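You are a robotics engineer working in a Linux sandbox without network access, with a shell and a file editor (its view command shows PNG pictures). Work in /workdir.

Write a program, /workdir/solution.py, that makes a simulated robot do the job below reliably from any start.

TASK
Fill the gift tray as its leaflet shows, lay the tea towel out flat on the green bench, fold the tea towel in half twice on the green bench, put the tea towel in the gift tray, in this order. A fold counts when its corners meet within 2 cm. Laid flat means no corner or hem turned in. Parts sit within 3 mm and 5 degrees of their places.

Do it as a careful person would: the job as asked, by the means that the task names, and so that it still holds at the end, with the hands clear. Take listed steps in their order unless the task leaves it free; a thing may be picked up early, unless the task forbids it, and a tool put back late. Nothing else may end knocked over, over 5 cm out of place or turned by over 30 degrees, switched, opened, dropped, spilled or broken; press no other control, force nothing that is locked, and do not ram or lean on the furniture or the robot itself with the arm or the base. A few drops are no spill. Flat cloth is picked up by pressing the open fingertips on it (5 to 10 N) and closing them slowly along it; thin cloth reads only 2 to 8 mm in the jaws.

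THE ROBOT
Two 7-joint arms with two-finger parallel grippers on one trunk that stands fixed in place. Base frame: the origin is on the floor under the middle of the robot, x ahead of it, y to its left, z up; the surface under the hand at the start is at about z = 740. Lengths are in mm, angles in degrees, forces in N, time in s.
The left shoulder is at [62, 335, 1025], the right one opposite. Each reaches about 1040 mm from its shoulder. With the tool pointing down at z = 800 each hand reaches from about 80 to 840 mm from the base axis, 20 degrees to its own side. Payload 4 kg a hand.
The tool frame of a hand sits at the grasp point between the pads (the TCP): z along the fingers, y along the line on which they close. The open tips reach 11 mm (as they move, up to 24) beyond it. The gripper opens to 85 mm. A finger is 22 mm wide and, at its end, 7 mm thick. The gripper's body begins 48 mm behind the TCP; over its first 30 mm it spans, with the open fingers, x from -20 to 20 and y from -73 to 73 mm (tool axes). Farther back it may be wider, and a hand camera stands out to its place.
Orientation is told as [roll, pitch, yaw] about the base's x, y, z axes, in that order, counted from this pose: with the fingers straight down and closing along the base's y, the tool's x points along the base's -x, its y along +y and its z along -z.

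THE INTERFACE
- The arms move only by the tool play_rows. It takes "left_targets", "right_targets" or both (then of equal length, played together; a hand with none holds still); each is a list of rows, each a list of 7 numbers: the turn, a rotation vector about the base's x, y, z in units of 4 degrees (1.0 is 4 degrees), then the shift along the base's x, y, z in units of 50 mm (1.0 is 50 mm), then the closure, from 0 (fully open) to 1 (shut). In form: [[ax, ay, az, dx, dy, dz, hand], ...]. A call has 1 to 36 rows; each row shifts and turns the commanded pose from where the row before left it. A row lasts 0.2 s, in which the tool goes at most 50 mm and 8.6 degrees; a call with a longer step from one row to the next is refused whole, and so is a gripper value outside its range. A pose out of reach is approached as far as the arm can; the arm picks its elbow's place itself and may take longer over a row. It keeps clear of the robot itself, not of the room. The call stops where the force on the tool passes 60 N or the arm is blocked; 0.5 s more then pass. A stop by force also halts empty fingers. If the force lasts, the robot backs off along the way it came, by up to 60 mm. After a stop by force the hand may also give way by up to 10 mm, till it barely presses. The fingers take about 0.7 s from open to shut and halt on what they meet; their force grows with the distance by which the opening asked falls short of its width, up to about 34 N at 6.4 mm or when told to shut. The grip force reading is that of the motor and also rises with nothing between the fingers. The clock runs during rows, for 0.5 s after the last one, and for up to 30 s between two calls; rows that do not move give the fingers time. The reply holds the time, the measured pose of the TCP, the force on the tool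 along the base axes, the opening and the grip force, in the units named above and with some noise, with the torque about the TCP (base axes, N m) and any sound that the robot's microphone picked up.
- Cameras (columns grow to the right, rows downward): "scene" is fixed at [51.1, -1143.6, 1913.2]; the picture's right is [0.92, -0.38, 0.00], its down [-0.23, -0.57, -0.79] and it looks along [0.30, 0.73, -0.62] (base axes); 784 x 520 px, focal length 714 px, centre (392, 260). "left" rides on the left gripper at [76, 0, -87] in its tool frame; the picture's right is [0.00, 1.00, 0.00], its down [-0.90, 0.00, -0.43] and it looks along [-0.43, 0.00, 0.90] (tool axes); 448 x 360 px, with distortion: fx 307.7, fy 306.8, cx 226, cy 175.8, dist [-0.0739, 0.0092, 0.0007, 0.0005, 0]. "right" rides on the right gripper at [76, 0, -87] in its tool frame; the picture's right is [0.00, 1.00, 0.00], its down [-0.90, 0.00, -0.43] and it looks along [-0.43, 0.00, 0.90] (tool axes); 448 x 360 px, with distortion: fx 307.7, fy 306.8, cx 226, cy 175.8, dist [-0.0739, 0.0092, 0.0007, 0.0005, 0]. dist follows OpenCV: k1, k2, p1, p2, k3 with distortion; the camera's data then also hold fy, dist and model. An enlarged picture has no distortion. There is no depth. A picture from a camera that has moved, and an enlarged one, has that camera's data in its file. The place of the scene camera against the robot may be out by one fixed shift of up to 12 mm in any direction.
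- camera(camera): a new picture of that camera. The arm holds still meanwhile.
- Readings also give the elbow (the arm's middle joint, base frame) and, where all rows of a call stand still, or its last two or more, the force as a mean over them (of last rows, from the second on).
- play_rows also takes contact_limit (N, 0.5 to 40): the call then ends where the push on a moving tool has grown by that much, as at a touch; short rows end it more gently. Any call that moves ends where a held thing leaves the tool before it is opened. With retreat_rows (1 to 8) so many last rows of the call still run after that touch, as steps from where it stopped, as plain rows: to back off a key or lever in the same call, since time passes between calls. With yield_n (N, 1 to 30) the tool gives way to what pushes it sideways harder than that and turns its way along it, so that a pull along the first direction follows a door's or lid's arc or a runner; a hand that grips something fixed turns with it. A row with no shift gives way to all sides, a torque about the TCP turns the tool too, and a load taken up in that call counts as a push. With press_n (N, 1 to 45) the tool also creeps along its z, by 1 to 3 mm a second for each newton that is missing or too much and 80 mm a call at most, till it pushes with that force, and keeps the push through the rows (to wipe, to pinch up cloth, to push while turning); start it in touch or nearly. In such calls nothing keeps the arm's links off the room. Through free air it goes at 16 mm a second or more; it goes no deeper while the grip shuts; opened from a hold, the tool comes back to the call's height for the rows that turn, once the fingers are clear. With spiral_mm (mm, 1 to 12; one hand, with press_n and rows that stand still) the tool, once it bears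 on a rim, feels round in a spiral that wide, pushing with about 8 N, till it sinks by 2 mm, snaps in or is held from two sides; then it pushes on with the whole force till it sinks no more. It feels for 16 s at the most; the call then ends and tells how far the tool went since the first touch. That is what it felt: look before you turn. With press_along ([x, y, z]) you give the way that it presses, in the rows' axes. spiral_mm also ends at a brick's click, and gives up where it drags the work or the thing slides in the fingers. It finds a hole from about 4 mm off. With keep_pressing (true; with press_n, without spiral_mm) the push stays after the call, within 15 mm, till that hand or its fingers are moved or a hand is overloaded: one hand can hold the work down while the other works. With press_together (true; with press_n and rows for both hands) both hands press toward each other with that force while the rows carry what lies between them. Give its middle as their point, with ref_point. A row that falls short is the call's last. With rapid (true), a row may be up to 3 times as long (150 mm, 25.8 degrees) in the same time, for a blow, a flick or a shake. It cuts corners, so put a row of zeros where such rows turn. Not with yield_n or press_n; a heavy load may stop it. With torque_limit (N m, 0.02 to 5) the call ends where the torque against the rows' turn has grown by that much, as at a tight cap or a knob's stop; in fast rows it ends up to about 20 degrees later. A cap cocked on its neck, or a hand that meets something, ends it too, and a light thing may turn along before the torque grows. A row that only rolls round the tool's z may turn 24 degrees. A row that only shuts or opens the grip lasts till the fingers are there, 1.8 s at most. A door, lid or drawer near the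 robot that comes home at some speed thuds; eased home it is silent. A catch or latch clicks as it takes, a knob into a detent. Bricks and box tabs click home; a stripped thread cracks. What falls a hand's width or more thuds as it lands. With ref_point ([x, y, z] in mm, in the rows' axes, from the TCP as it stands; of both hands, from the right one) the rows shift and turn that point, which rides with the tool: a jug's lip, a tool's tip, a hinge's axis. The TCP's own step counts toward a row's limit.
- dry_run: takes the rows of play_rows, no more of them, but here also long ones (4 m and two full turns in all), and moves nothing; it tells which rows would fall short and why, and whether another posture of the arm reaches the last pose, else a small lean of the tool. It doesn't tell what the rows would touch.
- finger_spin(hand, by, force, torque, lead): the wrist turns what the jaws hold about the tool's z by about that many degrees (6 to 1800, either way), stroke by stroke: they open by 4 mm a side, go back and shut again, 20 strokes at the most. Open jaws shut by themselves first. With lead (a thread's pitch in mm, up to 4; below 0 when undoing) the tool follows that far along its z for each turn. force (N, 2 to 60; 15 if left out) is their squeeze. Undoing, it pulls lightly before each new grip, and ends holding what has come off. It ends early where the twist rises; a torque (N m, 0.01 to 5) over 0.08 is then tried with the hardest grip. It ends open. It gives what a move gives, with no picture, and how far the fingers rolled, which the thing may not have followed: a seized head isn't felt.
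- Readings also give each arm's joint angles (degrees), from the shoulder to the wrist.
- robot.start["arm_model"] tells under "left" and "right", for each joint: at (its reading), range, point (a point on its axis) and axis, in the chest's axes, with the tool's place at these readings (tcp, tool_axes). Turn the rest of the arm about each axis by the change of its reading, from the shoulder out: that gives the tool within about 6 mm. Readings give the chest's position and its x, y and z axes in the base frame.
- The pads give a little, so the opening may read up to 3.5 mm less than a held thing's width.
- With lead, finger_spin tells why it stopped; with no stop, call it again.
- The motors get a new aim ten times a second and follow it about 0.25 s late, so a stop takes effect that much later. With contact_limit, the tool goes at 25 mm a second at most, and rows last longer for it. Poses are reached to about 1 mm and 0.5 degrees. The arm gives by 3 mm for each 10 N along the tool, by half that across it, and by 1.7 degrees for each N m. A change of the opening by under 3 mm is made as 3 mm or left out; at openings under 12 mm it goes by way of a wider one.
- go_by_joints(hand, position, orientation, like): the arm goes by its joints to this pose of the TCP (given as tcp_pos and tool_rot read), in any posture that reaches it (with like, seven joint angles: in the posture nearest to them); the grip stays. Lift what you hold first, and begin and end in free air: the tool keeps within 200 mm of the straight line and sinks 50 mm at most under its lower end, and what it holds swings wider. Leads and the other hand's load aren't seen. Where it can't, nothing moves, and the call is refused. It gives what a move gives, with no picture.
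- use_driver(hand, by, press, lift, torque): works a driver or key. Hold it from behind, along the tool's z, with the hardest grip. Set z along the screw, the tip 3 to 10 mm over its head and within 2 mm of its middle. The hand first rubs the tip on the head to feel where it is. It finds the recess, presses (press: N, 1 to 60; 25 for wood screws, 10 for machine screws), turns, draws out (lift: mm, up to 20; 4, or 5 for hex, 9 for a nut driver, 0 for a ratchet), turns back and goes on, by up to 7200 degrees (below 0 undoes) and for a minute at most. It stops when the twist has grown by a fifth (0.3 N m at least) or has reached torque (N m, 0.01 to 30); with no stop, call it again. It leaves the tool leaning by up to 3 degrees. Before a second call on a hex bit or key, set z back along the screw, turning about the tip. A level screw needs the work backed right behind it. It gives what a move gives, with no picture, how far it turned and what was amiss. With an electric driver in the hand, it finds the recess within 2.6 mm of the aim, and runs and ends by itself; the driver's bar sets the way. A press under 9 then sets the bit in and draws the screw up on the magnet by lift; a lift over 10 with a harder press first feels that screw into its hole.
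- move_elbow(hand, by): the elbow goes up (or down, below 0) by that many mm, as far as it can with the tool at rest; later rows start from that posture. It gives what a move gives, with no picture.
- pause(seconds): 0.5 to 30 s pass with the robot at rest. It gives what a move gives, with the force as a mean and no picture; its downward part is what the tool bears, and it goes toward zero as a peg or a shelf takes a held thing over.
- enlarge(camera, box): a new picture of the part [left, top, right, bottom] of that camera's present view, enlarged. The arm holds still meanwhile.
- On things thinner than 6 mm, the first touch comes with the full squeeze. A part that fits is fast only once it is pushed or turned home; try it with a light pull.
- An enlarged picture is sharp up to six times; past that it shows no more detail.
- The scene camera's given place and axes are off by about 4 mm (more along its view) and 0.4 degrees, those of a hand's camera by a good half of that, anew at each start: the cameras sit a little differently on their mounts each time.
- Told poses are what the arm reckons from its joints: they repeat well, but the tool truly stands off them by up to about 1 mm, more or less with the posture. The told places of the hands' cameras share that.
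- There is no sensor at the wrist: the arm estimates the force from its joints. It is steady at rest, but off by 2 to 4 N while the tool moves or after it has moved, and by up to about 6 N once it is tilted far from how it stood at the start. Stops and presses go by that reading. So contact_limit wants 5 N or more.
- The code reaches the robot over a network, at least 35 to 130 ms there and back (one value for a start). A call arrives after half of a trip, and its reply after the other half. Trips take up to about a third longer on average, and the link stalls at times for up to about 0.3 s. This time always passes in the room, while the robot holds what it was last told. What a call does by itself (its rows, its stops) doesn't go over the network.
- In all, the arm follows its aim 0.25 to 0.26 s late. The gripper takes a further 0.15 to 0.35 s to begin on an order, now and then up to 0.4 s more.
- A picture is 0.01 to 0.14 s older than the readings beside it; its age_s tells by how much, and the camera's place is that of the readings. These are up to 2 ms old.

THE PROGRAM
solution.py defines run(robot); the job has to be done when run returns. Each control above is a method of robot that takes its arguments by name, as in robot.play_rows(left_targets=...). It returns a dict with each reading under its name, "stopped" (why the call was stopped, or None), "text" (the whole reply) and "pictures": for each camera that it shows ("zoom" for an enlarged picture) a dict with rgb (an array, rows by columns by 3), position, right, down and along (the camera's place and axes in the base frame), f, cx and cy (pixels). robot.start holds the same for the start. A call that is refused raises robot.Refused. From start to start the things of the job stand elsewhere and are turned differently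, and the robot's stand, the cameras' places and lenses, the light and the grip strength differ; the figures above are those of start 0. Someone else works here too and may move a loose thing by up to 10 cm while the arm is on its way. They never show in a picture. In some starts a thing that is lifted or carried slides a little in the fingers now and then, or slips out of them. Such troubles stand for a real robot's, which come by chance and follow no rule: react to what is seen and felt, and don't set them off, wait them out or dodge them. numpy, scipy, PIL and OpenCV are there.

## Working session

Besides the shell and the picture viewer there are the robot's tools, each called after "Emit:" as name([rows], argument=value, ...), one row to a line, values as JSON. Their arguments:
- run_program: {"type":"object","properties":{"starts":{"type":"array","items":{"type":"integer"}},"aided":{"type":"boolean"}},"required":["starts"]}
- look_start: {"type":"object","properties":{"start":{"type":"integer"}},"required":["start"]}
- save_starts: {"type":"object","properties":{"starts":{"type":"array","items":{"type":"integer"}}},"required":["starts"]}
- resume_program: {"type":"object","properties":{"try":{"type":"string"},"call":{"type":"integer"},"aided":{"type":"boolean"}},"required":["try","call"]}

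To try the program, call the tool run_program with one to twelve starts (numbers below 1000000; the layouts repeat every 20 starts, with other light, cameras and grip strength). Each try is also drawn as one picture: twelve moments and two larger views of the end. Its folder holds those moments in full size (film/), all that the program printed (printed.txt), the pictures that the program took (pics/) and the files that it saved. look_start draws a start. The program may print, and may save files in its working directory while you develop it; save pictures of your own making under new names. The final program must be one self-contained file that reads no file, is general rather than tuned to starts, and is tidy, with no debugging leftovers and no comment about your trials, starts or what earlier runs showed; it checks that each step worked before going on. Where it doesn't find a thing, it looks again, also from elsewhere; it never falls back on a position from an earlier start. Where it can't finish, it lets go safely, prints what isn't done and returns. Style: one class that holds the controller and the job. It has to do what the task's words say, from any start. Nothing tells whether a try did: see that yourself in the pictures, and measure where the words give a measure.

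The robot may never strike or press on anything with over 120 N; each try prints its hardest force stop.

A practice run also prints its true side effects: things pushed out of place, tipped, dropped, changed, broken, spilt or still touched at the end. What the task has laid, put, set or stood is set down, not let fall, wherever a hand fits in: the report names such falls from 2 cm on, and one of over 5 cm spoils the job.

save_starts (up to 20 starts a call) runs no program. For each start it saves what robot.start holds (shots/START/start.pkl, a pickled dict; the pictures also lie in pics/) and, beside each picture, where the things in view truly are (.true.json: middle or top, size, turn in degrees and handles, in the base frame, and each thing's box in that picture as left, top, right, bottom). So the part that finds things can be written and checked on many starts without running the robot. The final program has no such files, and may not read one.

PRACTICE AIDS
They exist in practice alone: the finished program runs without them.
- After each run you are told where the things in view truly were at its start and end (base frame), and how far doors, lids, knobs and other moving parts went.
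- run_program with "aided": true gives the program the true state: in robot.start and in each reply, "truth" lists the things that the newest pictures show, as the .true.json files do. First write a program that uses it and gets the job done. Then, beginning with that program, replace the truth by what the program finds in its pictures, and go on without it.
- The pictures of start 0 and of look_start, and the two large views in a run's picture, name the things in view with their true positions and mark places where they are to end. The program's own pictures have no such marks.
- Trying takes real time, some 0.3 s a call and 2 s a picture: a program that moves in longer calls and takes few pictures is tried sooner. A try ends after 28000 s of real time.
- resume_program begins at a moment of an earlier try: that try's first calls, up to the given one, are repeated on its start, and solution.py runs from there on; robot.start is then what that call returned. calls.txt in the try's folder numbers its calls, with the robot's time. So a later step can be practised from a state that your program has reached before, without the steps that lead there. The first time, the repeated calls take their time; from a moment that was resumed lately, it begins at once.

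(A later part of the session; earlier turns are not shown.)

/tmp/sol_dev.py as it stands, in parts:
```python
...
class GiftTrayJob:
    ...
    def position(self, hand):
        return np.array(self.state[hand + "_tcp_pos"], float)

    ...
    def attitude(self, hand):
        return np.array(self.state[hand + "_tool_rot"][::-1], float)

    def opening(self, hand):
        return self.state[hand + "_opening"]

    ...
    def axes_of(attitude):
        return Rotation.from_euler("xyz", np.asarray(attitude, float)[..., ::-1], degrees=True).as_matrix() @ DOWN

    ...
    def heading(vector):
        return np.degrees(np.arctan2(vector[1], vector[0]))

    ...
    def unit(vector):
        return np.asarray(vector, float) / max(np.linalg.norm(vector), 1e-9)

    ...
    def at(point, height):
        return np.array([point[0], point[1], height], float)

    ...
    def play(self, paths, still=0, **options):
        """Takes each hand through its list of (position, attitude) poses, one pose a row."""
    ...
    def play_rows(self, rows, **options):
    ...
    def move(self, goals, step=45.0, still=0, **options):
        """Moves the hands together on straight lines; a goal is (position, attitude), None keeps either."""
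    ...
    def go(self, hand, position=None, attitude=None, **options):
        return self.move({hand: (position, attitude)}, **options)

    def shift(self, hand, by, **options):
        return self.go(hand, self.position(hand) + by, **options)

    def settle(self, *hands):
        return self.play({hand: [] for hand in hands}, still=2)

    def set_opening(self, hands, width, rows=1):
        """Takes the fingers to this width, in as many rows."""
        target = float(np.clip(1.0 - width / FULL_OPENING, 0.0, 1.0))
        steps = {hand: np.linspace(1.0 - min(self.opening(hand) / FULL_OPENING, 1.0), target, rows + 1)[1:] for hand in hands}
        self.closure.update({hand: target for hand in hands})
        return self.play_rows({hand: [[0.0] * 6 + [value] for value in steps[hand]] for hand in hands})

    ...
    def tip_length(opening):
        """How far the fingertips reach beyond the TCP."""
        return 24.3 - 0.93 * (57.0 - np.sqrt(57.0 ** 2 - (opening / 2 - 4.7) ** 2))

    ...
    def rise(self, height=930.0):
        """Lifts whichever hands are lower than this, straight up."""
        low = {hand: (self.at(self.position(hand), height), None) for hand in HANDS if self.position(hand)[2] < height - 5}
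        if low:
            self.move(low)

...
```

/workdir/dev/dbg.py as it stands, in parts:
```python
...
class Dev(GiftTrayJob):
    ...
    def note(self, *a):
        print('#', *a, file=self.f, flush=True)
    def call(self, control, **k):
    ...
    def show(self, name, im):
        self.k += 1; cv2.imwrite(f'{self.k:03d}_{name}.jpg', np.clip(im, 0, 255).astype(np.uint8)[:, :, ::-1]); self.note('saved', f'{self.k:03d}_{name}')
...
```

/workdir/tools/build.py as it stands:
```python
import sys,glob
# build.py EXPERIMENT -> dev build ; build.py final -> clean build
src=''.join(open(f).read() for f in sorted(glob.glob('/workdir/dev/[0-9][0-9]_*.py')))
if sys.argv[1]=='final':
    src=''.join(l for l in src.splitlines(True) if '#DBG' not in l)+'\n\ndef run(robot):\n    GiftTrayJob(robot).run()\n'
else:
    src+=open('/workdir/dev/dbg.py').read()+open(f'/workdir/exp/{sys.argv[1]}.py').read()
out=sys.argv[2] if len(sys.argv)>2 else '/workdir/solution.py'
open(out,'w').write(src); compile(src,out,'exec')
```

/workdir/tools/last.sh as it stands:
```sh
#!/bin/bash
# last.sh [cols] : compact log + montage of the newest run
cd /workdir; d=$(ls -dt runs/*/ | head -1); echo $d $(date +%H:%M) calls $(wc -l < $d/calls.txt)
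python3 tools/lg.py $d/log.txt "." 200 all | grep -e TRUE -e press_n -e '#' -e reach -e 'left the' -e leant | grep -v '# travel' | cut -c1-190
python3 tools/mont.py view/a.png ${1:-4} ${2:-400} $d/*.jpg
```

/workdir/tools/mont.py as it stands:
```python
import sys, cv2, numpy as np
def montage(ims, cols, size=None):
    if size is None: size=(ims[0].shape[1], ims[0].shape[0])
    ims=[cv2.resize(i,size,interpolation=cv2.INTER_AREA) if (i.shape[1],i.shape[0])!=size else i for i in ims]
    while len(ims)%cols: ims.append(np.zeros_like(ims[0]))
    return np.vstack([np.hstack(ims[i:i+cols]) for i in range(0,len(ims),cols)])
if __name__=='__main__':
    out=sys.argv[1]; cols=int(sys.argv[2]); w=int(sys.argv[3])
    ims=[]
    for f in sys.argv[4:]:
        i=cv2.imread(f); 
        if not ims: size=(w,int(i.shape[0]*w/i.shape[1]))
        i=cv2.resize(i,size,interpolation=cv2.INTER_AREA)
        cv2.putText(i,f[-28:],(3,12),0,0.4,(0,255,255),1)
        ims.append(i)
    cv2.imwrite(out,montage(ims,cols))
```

Emit:
resume_program(try="018_start7", call=314, aided=true)

```text
start 7: the program ran to its end; ended at 527 s after 79 calls; force stops 0; side effects: none; picture: runs/020_start7/film.png
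truly, at the start (base frame, mm): gift tray middle [419.0, 304.0, 755.0], turned -96.0 degrees; candle tin middle [538.0, 96.0, 761.0], turned -69.0 degrees; match jar middle [608.0, 135.0, 769.0], turned -74.0 degrees; beeswax votive middle [452.0, 69.0, 765.0], turned 117.0 degrees; tin lid middle [286.0, 15.0, 746.0], turned -87.0 degrees; jar cork middle [370.0, 39.0, 751.0], turned 32.0 degrees; tea towel middle [380.0, -123.0, 761.0], its own corners [[476.0, -21.0, 751.0], [485.0, -76.0, 746.0], [312.0, -248.0, 741.0], [407.0, -42.0, 762.0]], 21% lying open; green bench top [588.0, -244.0, 740.0], turned -90.0 degrees; gift tray top [422.0, 342.0, 744.0], turned -96.0 degrees; gift tray leaflet middle [761.0, 136.0, 873.0], turned -94.0 degrees
truly, at the end (base frame, mm): gift tray middle [419.0, 304.0, 755.0], turned -96.0 degrees; candle tin middle [491.0, 201.0, 769.0], turned -69.0 degrees; match jar middle [406.0, 209.0, 777.0], turned -74.0 degrees; beeswax votive middle [325.0, 217.0, 773.0], turned 117.0 degrees; tin lid middle [491.0, 201.0, 787.0], turned -87.0 degrees; jar cork middle [406.0, 209.0, 808.0], turned 32.0 degrees; tea towel middle [386.0, -168.0, 745.0], its own corners [[450.0, 28.0, 742.0], [461.0, -11.0, 746.0], [486.0, -283.0, 744.0], [485.0, -283.0, 742.0]], 42% lying open; green bench top [588.0, -244.0, 740.0], turned -90.0 degrees; gift tray top [423.0, 342.0, 744.0], turned -96.0 degrees; gift tray leaflet middle [761.0, 136.0, 873.0], turned -94.0 degrees
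```

```bash
cd /workdir && tools/last.sh 3 400 | grep -v press_n
```

```text
runs/020_start7/ 18:29 calls 393
# pinch [7.6]
001 # TRUE towel [[455, 88, 742], [465, 57, 747], [453, -289, 745], [457, -287, 745]] 0.45 775.0
# moved [-29 -43  38  30.]
002 # TRUE towel [[461, 59, 742], [472, 16, 747], [465, -241, 745], [470, -238, 745]] 0.36 864.0
# moved [-58 -84  86  79.] 4.0
# pinch [7.6]
003 # TRUE towel [[448, 70, 742], [463, 28, 747], [441, -285, 745], [446, -283, 745]] 0.4 789.0
# moved [-25 -24  28  28.]
004 # TRUE towel [[446, 35, 742], [459, -7, 747], [446, -236, 745], [451, -233, 746]] 0.32 869.0
# moved [-60 -59  77  78.] 3.6
# pinch [3.6]
005 # TRUE towel [[459, 65, 742], [468, 24, 747], [449, -275, 745], [452, -265, 747]] 0.39 779.0
# moved [-10 -10  27  34.]
006 # TRUE towel [[455, 19, 742], [462, -22, 746], [463, -205, 742], [462, -212, 741]] 0.3 865.0
# moved [-56 -56  97  87.] 3.6
# real time 350
```

View /workdir/view/a.png

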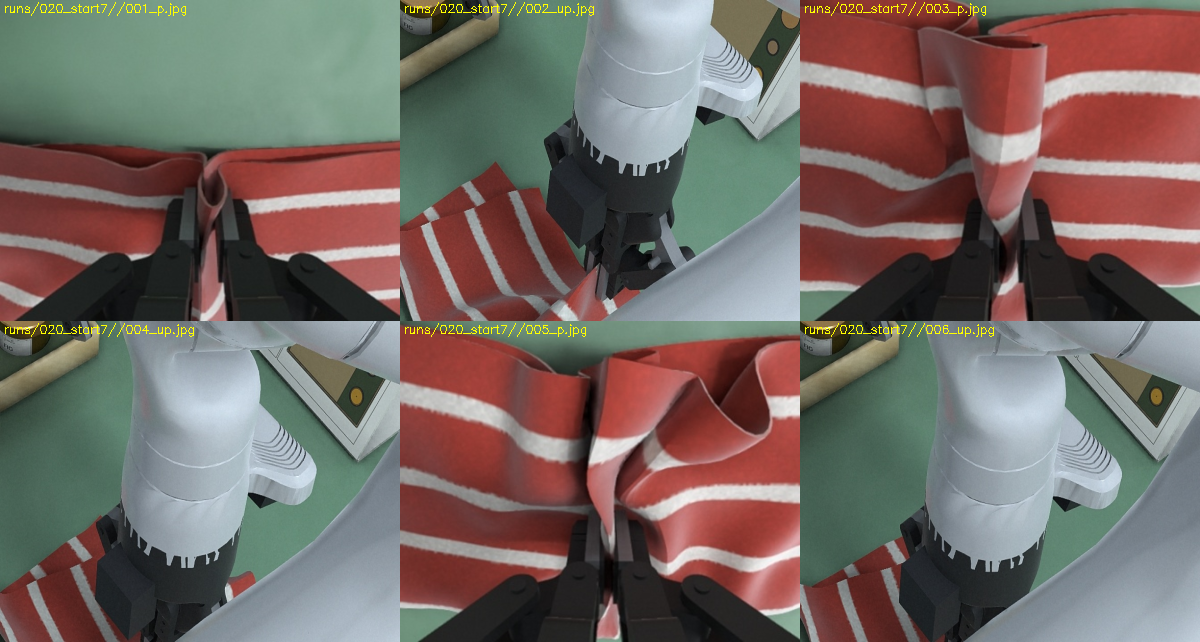

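```bash
cd /workdir && cat >> dev/dbg.py <<'EOF'
def _carry(self, ends, peak, low=772.0, tail=25.0, step=15.0):
    path = {}
    n = int(max(np.linalg.norm(q - self.position(h)[:2]) for h, q in ends.items()) / step)
    for h, q in ends.items():
        p = self.position(h); a = self.attitude(h); L = np.linalg.norm(q - p[:2])
        s = np.arange(1, n + 1) / n
        z = np.interp(s, [0, 0.12, 0.4, 0.55, 1], [p[2], p[2] + 0.45 * peak, p[2] + peak, p[2] + peak, low])
        path[h] = [(self.at(p[:2] + (q - p[:2]) * u, v), a) for u, v in zip(s, z)]
    self.play(path, still=1)
Dev.carry = _carry
EOF
cat > exp/d4.py <<'EOF'
def experiment(j):
    j.resume()
    R=['right']
    A,B,C,D=j.corners()[:,:2]
    g=j.unit(A+B-C-D); s=np.array([g[1],-g[0]])
    if s[0]>0: s=-s
    j.hpinch({'right':((C+D)/2+50*s,g,j.heading(g)+90,36,26,0)}); j.settle('right')
    A,B,C,D=j.snap('pinched',('right',))[:,:2]
    j.carry({'right':(A+B)/2+50*s-15*g},115,774)
    j.snap('over',('right',))
    j.go('left',(380,250,900),(90,40,0),still=2); j.snap('side',('left',))
    j.set_opening(R,18)
    j.snap('open',('left',))
    j.shift('right',j.at(40*g,0),step=8)
    j.snap('ironed',('left',))
    j.rise(900)
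    j.move({'left':((430,250,1000),(90,0,0)),'right':((380,-20,1000),(-90,20,0))},still=2)
    c=j.snap('fold2',('right',))
EOF
python3 tools/build.py d4
```

```text
(no output)
```

Emit:
resume_program(try="018_start7", call=314, aided=true)

```text
start 7: the program ran to its end; ended at 428 s after 19 calls; force stops 0; side effects: none; picture: runs/021_start7/film.png
truly, at the start (base frame, mm): gift tray middle [419.0, 304.0, 755.0], turned -96.0 degrees; candle tin middle [538.0, 96.0, 761.0], turned -69.0 degrees; match jar middle [608.0, 135.0, 769.0], turned -74.0 degrees; beeswax votive middle [452.0, 69.0, 765.0], turned 117.0 degrees; tin lid middle [286.0, 15.0, 746.0], turned -87.0 degrees; jar cork middle [370.0, 39.0, 751.0], turned 32.0 degrees; tea towel middle [380.0, -123.0, 761.0], its own corners [[476.0, -21.0, 751.0], [485.0, -76.0, 746.0], [312.0, -248.0, 741.0], [407.0, -42.0, 762.0]], 21% lying open; green bench top [588.0, -244.0, 740.0], turned -90.0 degrees; gift tray top [422.0, 342.0, 744.0], turned -96.0 degrees; gift tray leaflet middle [761.0, 136.0, 873.0], turned -94.0 degrees
truly, at the end (base frame, mm): gift tray middle [419.0, 304.0, 755.0], turned -96.0 degrees; candle tin middle [491.0, 201.0, 769.0], turned -69.0 degrees; match jar middle [406.0, 209.0, 777.0], turned -74.0 degrees; beeswax votive middle [325.0, 217.0, 773.0], turned 117.0 degrees; tin lid middle [491.0, 201.0, 787.0], turned -87.0 degrees; jar cork middle [406.0, 209.0, 808.0], turned 32.0 degrees; tea towel middle [379.0, -2.0, 745.0], its own corners [[446.0, 147.0, 741.0], [447.0, 131.0, 748.0], [441.0, 81.0, 748.0], [472.0, -120.0, 742.0]], 34% lying open; green bench top [588.0, -244.0, 740.0], turned -90.0 degrees; gift tray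 top [423.0, 342.0, 744.0], turned -96.0 degrees; gift tray leaflet middle [761.0, 136.0, 873.0], turned -94.0 degrees
```

```bash
cd /workdir && tools/last.sh 3 400
```

```text
runs/021_start7/ 18:32 calls 333
[5 t407] {press_n: 7} R p[380.8 -312.6 764.9] a[178 0 0] F[-1.4 -1.0 6.4] o36.0 g0.2
[6 t410] {press_n: 7} R p[381.2 -311.8 766.3] a[178 0 0] F[-0.1 0.2 7.1] o1.9 g15.4
001 # TRUE towel [[439, 98, 741], [442, 81, 748], [399, -332, 756], [436, -320, 752]] 0.5 764.0
002 # TRUE towel [[449, 153, 741], [449, 136, 749], [400, 50, 784], [472, -113, 741]] 0.34 784.0
[11 t419]  L p[381.6 249.2 901.8] a[90 39 0] F[3.3 -1.0 0.5] o30.4 g0.0 the left upper arm leant on something, up to 19 N | stops so far: 1 | STOP r 8 (left hand): the arm was blocked (upper
003 # TRUE towel [[448, 153, 741], [449, 136, 749], [400, 48, 784], [472, -113, 741]] 0.34 784.0
[13 t420]  R p[390.6 74.2 771.5] a[178 0 0] F[-0.7 0.5 -0.8] o18.0 g0.0 the left upper arm leant on something, up to 14 N | stops so far: 1
004 # TRUE towel [[446, 147, 741], [447, 130, 749], [404, 45, 785], [472, -120, 742]] 0.34 785.0
[15 t422]  R p[392.2 114.7 772.1] a[178 0 0] F[-1.0 0.1 1.9] o18.0 g0.1 the left upper arm leant on something, up to 15 N | stops so far: 1
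005 # TRUE towel [[446, 147, 741], [447, 131, 748], [441, 81, 748], [472, -120, 742]] 0.34 771.0
[17 t424]  R p[391.5 115.1 898.8] a[178 0 0] F[-1.2 -1.3 0.1] o18.0 g0.0 the left upper arm leant on something, up to 18 N | stops so far: 1
[18 t428]  L p[429.5 251.6 999.2] a[90 0 0] F[1.8 -0.2 -0.6] o30.4 g0.2 R p[379.1 -20.2 1000] a[-90 20 0] F[-3.2 0.6 0.8] o18.0 g0.1 the left upper arm leant on something, up to 16 N | stops
006 # TRUE towel [[446, 147, 741], [447, 131, 748], [441, 81, 748], [472, -120, 742]] 0.34 771.0
# real time 81
```

View /workdir/view/a.png

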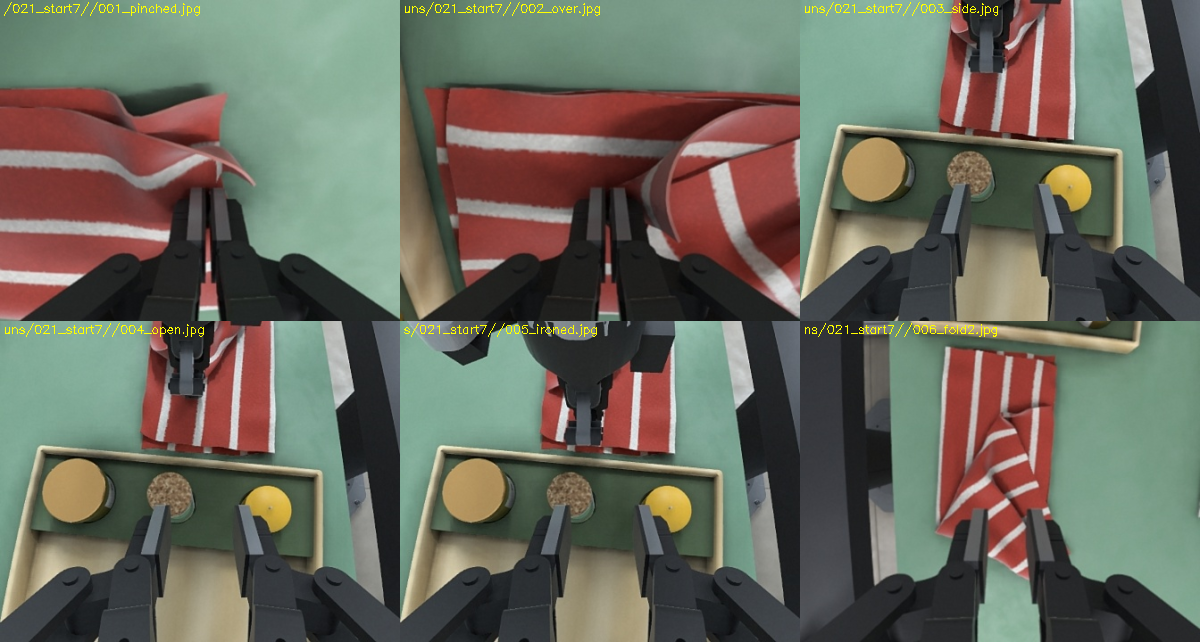

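```bash
cd /workdir && cat > exp/d5.py <<'EOF'
def experiment(j):
    j.resume()
    R=['right']
    c=j.corners(); A,B,C,D=c[:,:2]
    g=j.unit(A+B-C-D); s=np.array([g[1],-g[0]])
    if s[0]>0: s=-s
    j.mpinch({'right':((A+B+C+D)/4+68*s,j.heading(g)+90)},w=76,force=11,n=12)
    c2=j.snap('pinched',('right',)); j.note('moved',(c2-c)[:,1])
    j.by(R,j.at(0*g,215),step=20,still=2)
    j.snap('up',('scene',),(330,200,600,380))
    j.by(R,j.at(50*g,-35),step=15)
    j.by(R,j.at(165*g,778-j.position('right')[2]),step=15)
    j.by(R,j.at(15*g,0),step=10)
    j.snap('down',('right',))
    j.set_opening(R,36)
    j.by(R,j.at(30*g,35),step=15); j.rise(900)
    j.move({'right':((380,-20,1000),(-90,20,0))},still=2)
    c=j.snap('fold2',('right',)); j.note('FOLD2',j.n)
EOF
python3 tools/build.py d5
```

```text
(no output)
```

Emit:
resume_program(try="018_start7", call=314, aided=true)

```text
start 7: the program ran to its end; ended at 430 s after 19 calls; force stops 0; side effects: none; picture: runs/022_start7/film.png
truly, at the start (base frame, mm): gift tray middle [419.0, 304.0, 755.0], turned -96.0 degrees; candle tin middle [538.0, 96.0, 761.0], turned -69.0 degrees; match jar middle [608.0, 135.0, 769.0], turned -74.0 degrees; beeswax votive middle [452.0, 69.0, 765.0], turned 117.0 degrees; tin lid middle [286.0, 15.0, 746.0], turned -87.0 degrees; jar cork middle [370.0, 39.0, 751.0], turned 32.0 degrees; tea towel middle [380.0, -123.0, 761.0], its own corners [[476.0, -21.0, 751.0], [485.0, -76.0, 746.0], [312.0, -248.0, 741.0], [407.0, -42.0, 762.0]], 21% lying open; green bench top [588.0, -244.0, 740.0], turned -90.0 degrees; gift tray top [422.0, 342.0, 744.0], turned -96.0 degrees; gift tray leaflet middle [761.0, 136.0, 873.0], turned -94.0 degrees
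truly, at the end (base frame, mm): gift tray middle [419.0, 304.0, 755.0], turned -96.0 degrees; candle tin middle [491.0, 201.0, 769.0], turned -69.0 degrees; match jar middle [406.0, 209.0, 777.0], turned -74.0 degrees; beeswax votive middle [325.0, 217.0, 773.0], turned 117.0 degrees; tin lid middle [491.0, 201.0, 787.0], turned -87.0 degrees; jar cork middle [406.0, 209.0, 808.0], turned 32.0 degrees; tea towel middle [375.0, 43.0, 749.0], its own corners [[427.0, -38.0, 741.0], [444.0, -36.0, 741.0], [440.0, -53.0, 750.0], [422.0, -62.0, 759.0]], 24% lying open; green bench top [588.0, -244.0, 740.0], turned -90.0 degrees; gift tray top [423.0, 342.0, 744.0], turned -96.0 degrees; gift tray leaflet middle [761.0, 136.0, 873.0], turned -94.0 degrees
```

```bash
cd /workdir && tools/last.sh 4 400
```

```text
runs/022_start7/ 18:36 calls 333
[5 t407] {press_n: 11} R p[367.3 -104.0 755.5] a[178 0 0] F[0.0 -1.3 11.2] o78.0 g3.2
[6 t411] {press_n: 11} R p[368.5 -104.6 766.2] a[179 0 0] F[-0.6 -2.6 11] o14.4 g23.9
# pinch [14.4]
001 # TRUE towel [[435, 92, 741], [438, 74, 749], [430, -295, 743], [441, -289, 748]] 0.44 775.0
# moved [-25 -26  32  28.]
002 # TRUE towel [[425, -62, 741], [440, -88, 769], [432, -127, 771], [417, -110, 755]] 0.08 980.0
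003 # TRUE towel [[427, -38, 741], [444, -36, 741], [440, -52, 750], [422, -61, 759]] 0.22 793.0
[16 t426]  R p[374.0 147.4 803.9] a[179 0 0] F[-1.3 -1.3 0.7] o36.4 g0.1 right hand out of reach, approached as far as the arm can: row 4 (row 4: the arm would meet the other arm; short by 1
[17 t427]  R p[374.0 147.3 810.3] a[179 0 0] F[-1.5 -0.5 0.8] o36.4 g0.0 right hand out of reach, approached as far as the arm can: row 1 (row 1: the arm would meet the other arm; short by 2
004 # TRUE towel [[427, -38, 741], [444, -36, 741], [440, -53, 750], [422, -62, 759]] 0.24 784.0
# FOLD2 19
# real time 70
```

View /workdir/view/a.png

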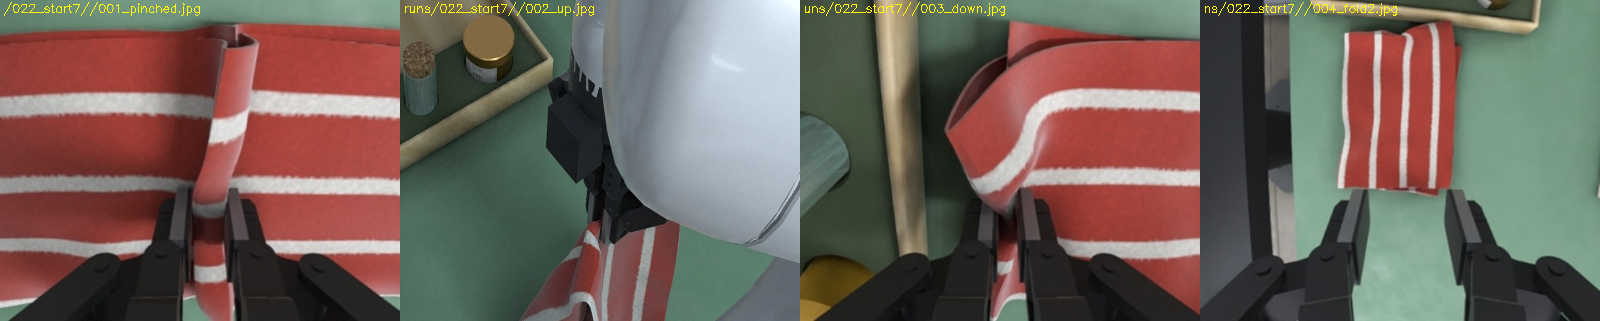

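```bash
cd /workdir && python3 - <<'EOF'
import cv2,numpy as np
a=cv2.imread('runs/020_start7/005_p.jpg')[0:200,180:448]; b=cv2.imread('runs/020_start7/003_p.jpg')[0:200,100:368]; c=cv2.imread('runs/022_start7/001_pinched.jpg')[20:220,100:368];d=cv2.imread('runs/022_start7/003_down.jpg')[20:220,120:388]
f=lambda i:cv2.resize(i,None,fx=2.4,fy=2.4,interpolation=cv2.INTER_CUBIC)
cv2.imwrite('view/a.png',np.vstack([np.hstack([f(a),f(b)]),np.hstack([f(c),f(d)])]))
EOF
python3 tools/lg.py 022:7 . 200 all | cut -c1-110 | sed -n 5,18p
```

```text
[6 t411] {press_n: 11} R p[368.5 -104.6 766.2] a[179 0 0] F[-0.6 -2.6 11] o14.4 g23.9
[7 t412]  R p[368.5 -104.6 766.2] a[179 0 0] F[-0.7 -2.9 11.1] o14.4 g23.7
# pinch [14.4]
001 # TRUE towel [[435, 92, 741], [438, 74, 749], [430, -295, 743], [441, -289, 748]] 0.44 775.0
# moved [-25 -26  32  28.]
[9 t415]  R p[366.9 -104.9 975.5] a[179 0 0] F[-1.0 0.2 0.5] o7.9 g21.4
002 # TRUE towel [[425, -62, 741], [440, -88, 769], [432, -127, 771], [417, -110, 755]] 0.08 980.0
[11 t417]  R p[367.6 -54.8 940.6] a[179 0 0] F[0.1 0.1 0.8] o7.9 g20.3
[12 t421]  R p[372.6 110.4 778.7] a[179 0 0] F[-0.9 -1.1 2.4] o8.4 g21.8
[13 t422]  R p[373.1 124.8 777.5] a[179 0 0] F[-1.2 -2.3 2.7] o8.4 g21.5
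003 # TRUE towel [[427, -38, 741], [444, -36, 741], [440, -52, 750], [422, -61, 759]] 0.22 793.0
[15 t423]  R p[373.1 124.7 777.6] a[179 0 0] F[-0.3 -0.6 1.5] o36.4 g0.1
[16 t426]  R p[374.0 147.4 803.9] a[179 0 0] F[-1.3 -1.3 0.7] o36.4 g0.1 right hand out of reach, approached a
[17 t427]  R p[374.0 147.3 810.3] a[179 0 0] F[-1.5 -0.5 0.8] o36.4 g0.0 right hand out of reach, approached a
```

View /workdir/view/a.png

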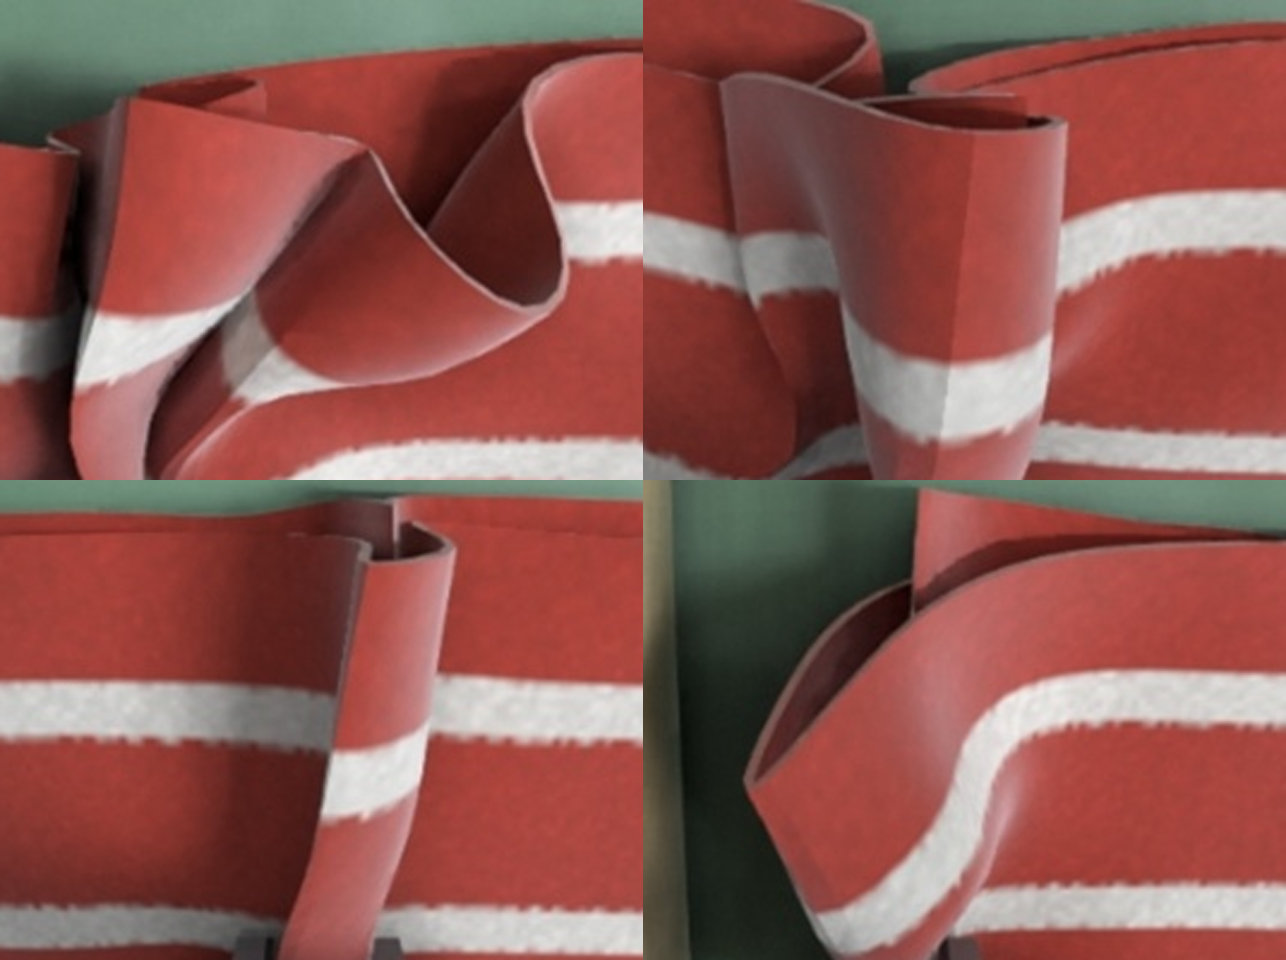

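```bash
cd /workdir && cat > exp/d6.py <<'EOF'
def experiment(j):
    j.resume()
    j.go('left',(450,300,1100))
    for w,off in ((54,0),(42,-93),(30,93),(62,-155),(48,155)):
        c=j.corners(); A,B,C,D=c[:,:2]
        g=j.unit(A+B-C-D); s=np.array([g[1],-g[0]])
        if s[0]>0: s=-s
        j.mpinch({'right':((A+B+C+D)/4+60*s+off*g,j.heading(g)+90)},w=w,force=11,n=10)
        c2=j.snap('p',('right',)); j.note('moved',w,(c2-c)[:,1])
        j.shift('right',(0,0,50),step=20,still=2)
        c2=j.snap('up',('right',)); j.note('moved',(c2-c)[:,1],j.opening('right'))
        j.shift('right',(0,0,-46),step=20)
        j.play({'right':[]},still=2,press_n=8)
        j.closure['right']=0
        j.play_rows({'right':[[0.0]*6+[v] for v in np.linspace(1,0,10)]},press_n=8)
        j.shift('right',(0,0,70))
EOF
python3 tools/build.py d6
```

```text
(no output)
```

Emit:
resume_program(try="018_start7", call=314, aided=true)

```text
start 7: the program ran to its end; ended at 511 s after 71 calls; force stops 0; side effects: none; picture: runs/023_start7/film.png
truly, at the start (base frame, mm): gift tray middle [419.0, 304.0, 755.0], turned -96.0 degrees; candle tin middle [538.0, 96.0, 761.0], turned -69.0 degrees; match jar middle [608.0, 135.0, 769.0], turned -74.0 degrees; beeswax votive middle [452.0, 69.0, 765.0], turned 117.0 degrees; tin lid middle [286.0, 15.0, 746.0], turned -87.0 degrees; jar cork middle [370.0, 39.0, 751.0], turned 32.0 degrees; tea towel middle [380.0, -123.0, 761.0], its own corners [[476.0, -21.0, 751.0], [485.0, -76.0, 746.0], [312.0, -248.0, 741.0], [407.0, -42.0, 762.0]], 21% lying open; green bench top [588.0, -244.0, 740.0], turned -90.0 degrees; gift tray top [422.0, 342.0, 744.0], turned -96.0 degrees; gift tray leaflet middle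 [761.0, 136.0, 873.0], turned -94.0 degrees
truly, at the end (base frame, mm): gift tray middle [419.0, 304.0, 755.0], turned -96.0 degrees; candle tin middle [491.0, 201.0, 769.0], turned -69.0 degrees; match jar middle [406.0, 209.0, 777.0], turned -74.0 degrees; beeswax votive middle [325.0, 217.0, 773.0], turned 117.0 degrees; tin lid middle [491.0, 201.0, 787.0], turned -87.0 degrees; jar cork middle [406.0, 209.0, 808.0], turned 32.0 degrees; tea towel middle [386.0, -101.0, 745.0], its own corners [[466.0, 108.0, 743.0], [455.0, 79.0, 748.0], [439.0, -288.0, 748.0], [436.0, -325.0, 752.0]], 49% lying open; green bench top [588.0, -244.0, 740.0], turned -90.0 degrees; gift tray top [423.0, 342.0, 744.0], turned -96.0 degrees; gift tray leaflet middle [761.0, 136.0, 873.0], turned -94.0 degrees
```

```bash
cd /workdir && tools/last.sh 4 400 | grep -v press_n
```

```text
runs/023_start7/ 18:43 calls 385
# pinch [7.9]
001 # TRUE towel [[449, 93, 741], [451, 76, 749], [428, -304, 743], [438, -298, 748]] 0.45 777.0
# moved 54 [-24 -24  23  19.]
002 # TRUE towel [[448, 91, 741], [450, 69, 749], [430, -298, 744], [439, -297, 746]] 0.45 803.0
# moved [-26 -31  29  20.] 2.4
# pinch [1.9]
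003 # TRUE towel [[447, 107, 741], [449, 86, 749], [433, -286, 746], [440, -285, 747]] 0.45 766.0
# moved 42 [ 0  0 14 15.]
[24 t442]  R p[374.5 -192.2 801.1] a[177 0 0] F[0.4 -0.4 -0.6] o1.2 g0.2 STOP r 3 (right hand): the held thing left the tool
004 # TRUE towel [[447, 107, 741], [449, 86, 749], [433, -292, 745], [440, -292, 746]] 0.46 766.0
# moved [0 0 8 8.] 1.2
# pinch [6.8]
005 # TRUE towel [[446, 110, 741], [448, 90, 748], [433, -292, 745], [439, -292, 746]] 0.46 762.0
# moved 30 [3 4 0 0.]
[38 t466]  R p[383.8 -3.0 799.9] a[178 0 0] F[-0.5 0.7 -1] o0.0 g15.2 STOP r 3 (right hand): the held thing left the tool
006 # TRUE towel [[446, 114, 741], [449, 93, 748], [433, -292, 745], [439, -292, 746]] 0.47 763.0
# moved [7 7 0 0.] 0.0
# pinch [12.8]
007 # TRUE towel [[447, 114, 741], [449, 93, 748], [433, -273, 743], [437, -274, 741]] 0.45 765.0
# moved 62 [ 0  0 19 18.]
008 # TRUE towel [[447, 114, 741], [449, 93, 748], [430, -267, 778], [428, -307, 741]] 0.46 813.0
# moved [  0   0  25 -15.] 12.0
# pinch [3.6]
009 # TRUE towel [[451, 93, 742], [453, 64, 750], [438, -285, 750], [437, -326, 745]] 0.46 774.0
# moved 48 [ 0 -8  7 -6.]
010 # TRUE towel [[461, 105, 742], [452, 47, 774], [439, -288, 748], [436, -326, 751]] 0.47 802.0
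# moved [ 12 -25   4  -6.] 2.4
# real time 305
```

View /workdir/view/a.png

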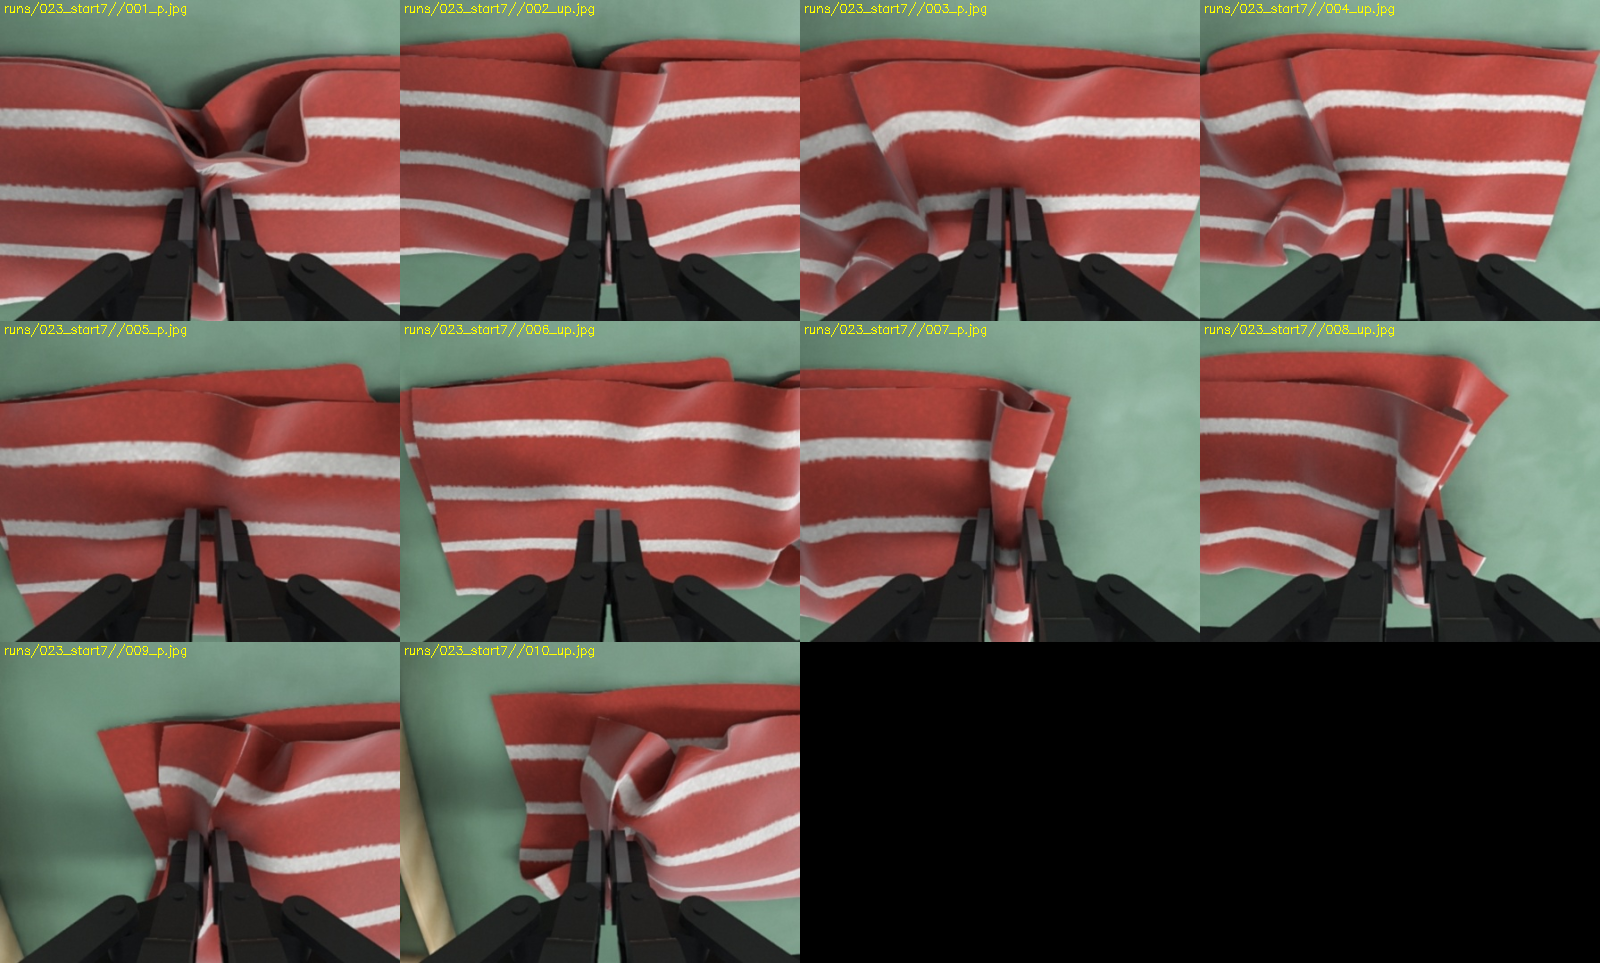

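```bash
cd /workdir && cat > exp/d7.py <<'EOF'
def experiment(j):
    j.resume()
    j.go('left',(450,300,1100))
    for w,off in ((62,0),(72,-100),(84,100),(56,-50)):
        c=j.corners(); A,B,C,D=c[:,:2]
        g=j.unit(A+B-C-D); s=np.array([g[1],-g[0]])
        if s[0]>0: s=-s
        j.mpinch({'right':((A+B+C+D)/4+55*s+off*g,j.heading(g)+90)},w=w,force=9,n=12)
        c2=j.snap('p',('right',)); j.note('moved',w,(c2-c)[:,1]); o=[(j.opening('right'),j.state['right_gripper_force'])]
        for k in range(4):
            j.shift('right',(0,0,2.5),still=3); o.append((j.opening('right'),j.state['right_gripper_force']))
        j.shift('right',(0,0,50),step=10,still=2)
        c2=j.snap('up',('right',)); j.note('moved',(c2-c)[:,1],j.opening('right'),o)
        j.shift('right',(0,0,-56),step=20)
        j.play({'right':[]},still=2,press_n=8)
        j.closure['right']=0
        j.play_rows({'right':[[0.0]*6+[v] for v in np.linspace(1,0,10)]},press_n=8)
        j.shift('right',(0,0,70))
EOF
python3 tools/build.py d7
```

```text
(no output)
```

Emit:
resume_program(try="018_start7", call=314, aided=true)

```text
start 7: the program ran to its end; ended at 523 s after 73 calls; force stops 0; side effects: none; picture: runs/024_start7/film.png
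truly, at the start (base frame, mm): gift tray middle [419.0, 304.0, 755.0], turned -96.0 degrees; candle tin middle [538.0, 96.0, 761.0], turned -69.0 degrees; match jar middle [608.0, 135.0, 769.0], turned -74.0 degrees; beeswax votive middle [452.0, 69.0, 765.0], turned 117.0 degrees; tin lid middle [286.0, 15.0, 746.0], turned -87.0 degrees; jar cork middle [370.0, 39.0, 751.0], turned 32.0 degrees; tea towel middle [380.0, -123.0, 761.0], its own corners [[476.0, -21.0, 751.0], [485.0, -76.0, 746.0], [312.0, -248.0, 741.0], [407.0, -42.0, 762.0]], 21% lying open; green bench top [588.0, -244.0, 740.0], turned -90.0 degrees; gift tray top [422.0, 342.0, 744.0], turned -96.0 degrees; gift tray leaflet middle [761.0, 136.0, 873.0], turned -94.0 degrees
truly, at the end (base frame, mm): gift tray middle [419.0, 304.0, 755.0], turned -96.0 degrees; candle tin middle [491.0, 201.0, 769.0], turned -69.0 degrees; match jar middle [406.0, 209.0, 777.0], turned -74.0 degrees; beeswax votive middle [325.0, 217.0, 773.0], turned 117.0 degrees; tin lid middle [491.0, 201.0, 787.0], turned -87.0 degrees; jar cork middle [406.0, 209.0, 808.0], turned 32.0 degrees; tea towel middle [369.0, -96.0, 746.0], its own corners [[414.0, 68.0, 741.0], [412.0, 93.0, 749.0], [470.0, -195.0, 743.0], [476.0, -219.0, 749.0]], 42% lying open; gift tray top [423.0, 342.0, 744.0], turned -96.0 degrees; gift tray leaflet middle [761.0, 136.0, 873.0], turned -94.0 degrees
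```

```bash
cd /workdir && tools/last.sh 4 340 | grep -v press_n
```

```text
runs/024_start7/ 18:54 calls 387
# pinch [4.8]
001 # TRUE towel [[428, 91, 741], [431, 75, 749], [434, -295, 747], [439, -295, 747]] 0.43 781.0
# moved 62 [-26 -25  32  22.]
002 # TRUE towel [[421, 75, 741], [425, 55, 748], [459, -255, 743], [444, -276, 742]] 0.39 829.0
# moved [-42 -45  72  41.] 3.6 [(4.8, 6.8), (3.6, 4.2), (3.6, 3.6), (3.6, 3.2), (3.6, 3.9)]
# pinch [12.8]
003 # TRUE towel [[416, 82, 741], [420, 62, 748], [465, -253, 752], [456, -268, 750]] 0.41 774.0
# moved 72 [ 0  0 18 22.]
004 # TRUE towel [[416, 82, 741], [420, 62, 748], [458, -217, 748], [463, -270, 751]] 0.41 817.0
# moved [ 0  0 54 20.] 12.4 [(12.8, 22.0), (12.4, 22.0), (12.4, 21.6), (12.4, 21.3), (12.4, 21.6)]
# pinch [3.1]
005 # TRUE towel [[420, 65, 742], [421, 46, 751], [464, -182, 741], [467, -243, 754]] 0.38 776.0
# moved 84 [-17 -16   0   1.]
006 # TRUE towel [[424, 33, 761], [419, 42, 787], [465, -182, 741], [467, -243, 754]] 0.37 831.0
# moved [-49 -20   0   1.] 3.1 [(3.1, 24.5), (3.1, 24.5), (3.1, 25.0), (3.1, 25.2), (3.1, 24.5)]
# pinch [4.3]
007 # TRUE towel [[422, 42, 741], [422, 69, 748], [466, -163, 741], [470, -224, 754]] 0.36 775.0
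# moved 56 [ 0  1 19 19.]
008 # TRUE towel [[422, 43, 741], [422, 68, 750], [467, -142, 741], [481, -205, 754]] 0.37 823.0
# moved [ 1  0 40 38.] 4.3 [(4.3, 24.7), (4.3, 24.7), (4.3, 25.3), (4.3, 24.5), (4.3, 24.6)]
# real time 449
```

View /workdir/view/a.png

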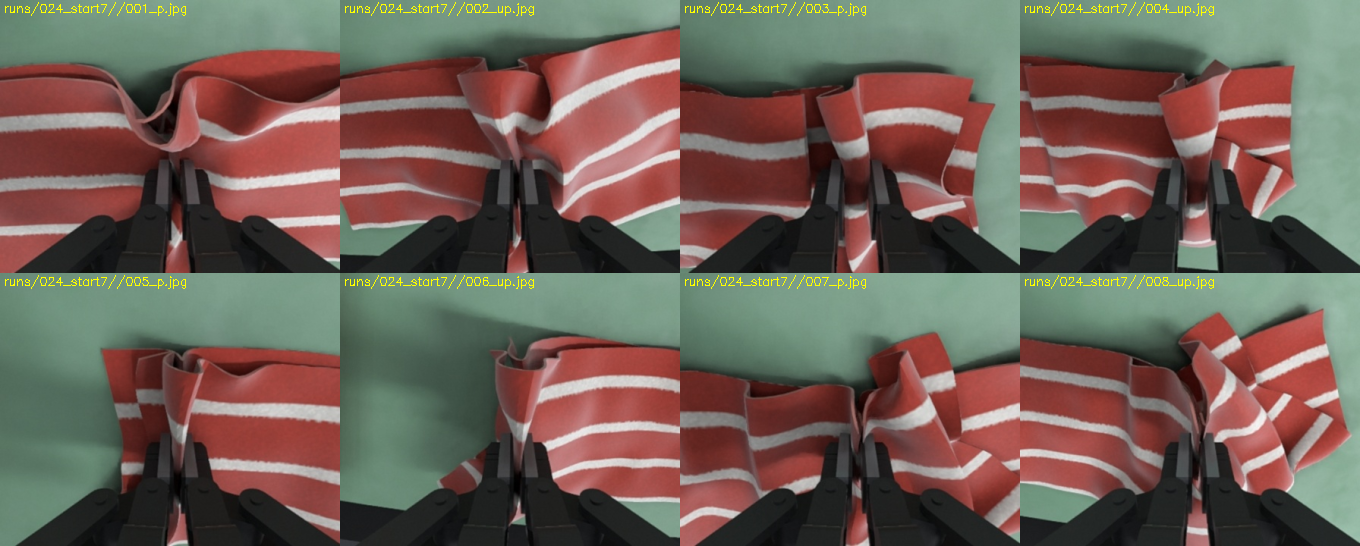

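```bash
cd /workdir && cat >> dev/dbg.py <<'EOF'
def _leaned(self, yaw, u, lean):
    a = np.array([yaw, 0.0, lean]); y = self.axes_of(a)[:, 1]
    if (y[:2] @ u) * y[2] < 0: a[2] = -lean
    return a
Dev.leaned = _leaned
def _zoom(self, h, name='z', box=(134, 110, 314, 255)):
    self.show(name, self.call('enlarge', camera=h, box=list(box))['pictures']['zoom']['rgb'])
Dev.zoom = _zoom
EOF
cat > exp/d8.py <<'EOF'
def experiment(j):
    j.resume()
    j.go('left',(450,380,1150)); h='right'
    for end,lean,w,inner in ((0,6,46,36),(1,0,46,36)):
        c=j.corners(); A,B,C,D=c[:,:2]
        g=j.unit(A+B-C-D); s=np.array([g[1],-g[0]])
        if s[0]>0: s=-s
        u=-g if end else g; P=(A+B)/2 if end else (C+D)/2
        att=j.leaned(j.heading(g)+90,u,lean); z=j.axes_of(att)[:,2]
        tip=j.at(P+18*s+(inner-w/2)*u,743+abs(np.sin(np.radians(lean)))*w/2); p=tip-j.tip_length(w)*z
        j.closure[h]=1-w/85
        j.go(h,p+(0,0,70),att); j.go(h,p+(0,0,20),att,still=1); j.go(h,p,att,step=10)
        j.play({h:[]},still=3,press_n=8,press_along=[0,0,-1]); j.zoom(h); w0=w
        for w1 in (34,23,13,0):
            j.closure[h]=1-w1/85
            j.play_rows({h:[[0.0]*6+[1-b/85] for b in np.r_[np.linspace(w0,w1,3)[1:],w1,w1]]},press_n=8,press_along=[0,0,-1]); w0=w1
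            j.zoom(h)
        c2=j.corners(); j.note('moved',(c2-c)[:,:2].ravel(),j.opening(h))
        j.shift(h,j.at(15*u,40),step=10,still=2); j.zoom(h)
        c2=j.corners(); j.note('rel',(c2-j.position(h))[[0,1] if end else [2,3]].ravel(),j.opening(h))
        j.shift(h,j.at(-25*u,-35),step=10); j.set_opening([h],20); j.shift(h,j.at(-30*u,10),step=10); j.rise(860)
EOF
python3 tools/build.py d8
```

```text
(no output)
```

Emit:
resume_program(try="018_start7", call=314, aided=true)

```text
start 7: the program ran to its end; ended at 445 s after 45 calls; force stops 0; side effects: none; picture: runs/025_start7/film.png
truly, at the start (base frame, mm): gift tray middle [419.0, 304.0, 755.0], turned -96.0 degrees; candle tin middle [538.0, 96.0, 761.0], turned -69.0 degrees; match jar middle [608.0, 135.0, 769.0], turned -74.0 degrees; beeswax votive middle [452.0, 69.0, 765.0], turned 117.0 degrees; tin lid middle [286.0, 15.0, 746.0], turned -87.0 degrees; jar cork middle [370.0, 39.0, 751.0], turned 32.0 degrees; tea towel middle [380.0, -123.0, 761.0], its own corners [[476.0, -21.0, 751.0], [485.0, -76.0, 746.0], [312.0, -248.0, 741.0], [407.0, -42.0, 762.0]], 21% lying open; green bench top [588.0, -244.0, 740.0], turned -90.0 degrees; gift tray top [422.0, 342.0, 744.0], turned -96.0 degrees; gift tray leaflet middle [761.0, 136.0, 873.0], turned -94.0 degrees
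truly, at the end (base frame, mm): gift tray middle [419.0, 304.0, 755.0], turned -96.0 degrees; candle tin middle [491.0, 201.0, 769.0], turned -69.0 degrees; match jar middle [406.0, 209.0, 777.0], turned -74.0 degrees; beeswax votive middle [325.0, 217.0, 773.0], turned 117.0 degrees; tin lid middle [491.0, 201.0, 787.0], turned -87.0 degrees; jar cork middle [406.0, 209.0, 808.0], turned 32.0 degrees; tea towel middle [384.0, -101.0, 742.0], its own corners [[450.0, 116.0, 744.0], [439.0, 109.0, 748.0], [450.0, -310.0, 745.0], [452.0, -311.0, 743.0]], 50% lying open; green bench top [588.0, -244.0, 740.0], turned -90.0 degrees; gift tray top [423.0, 342.0, 744.0], turned -96.0 degrees; gift tray leaflet middle [761.0, 136.0, 873.0], turned -94.0 degrees
```

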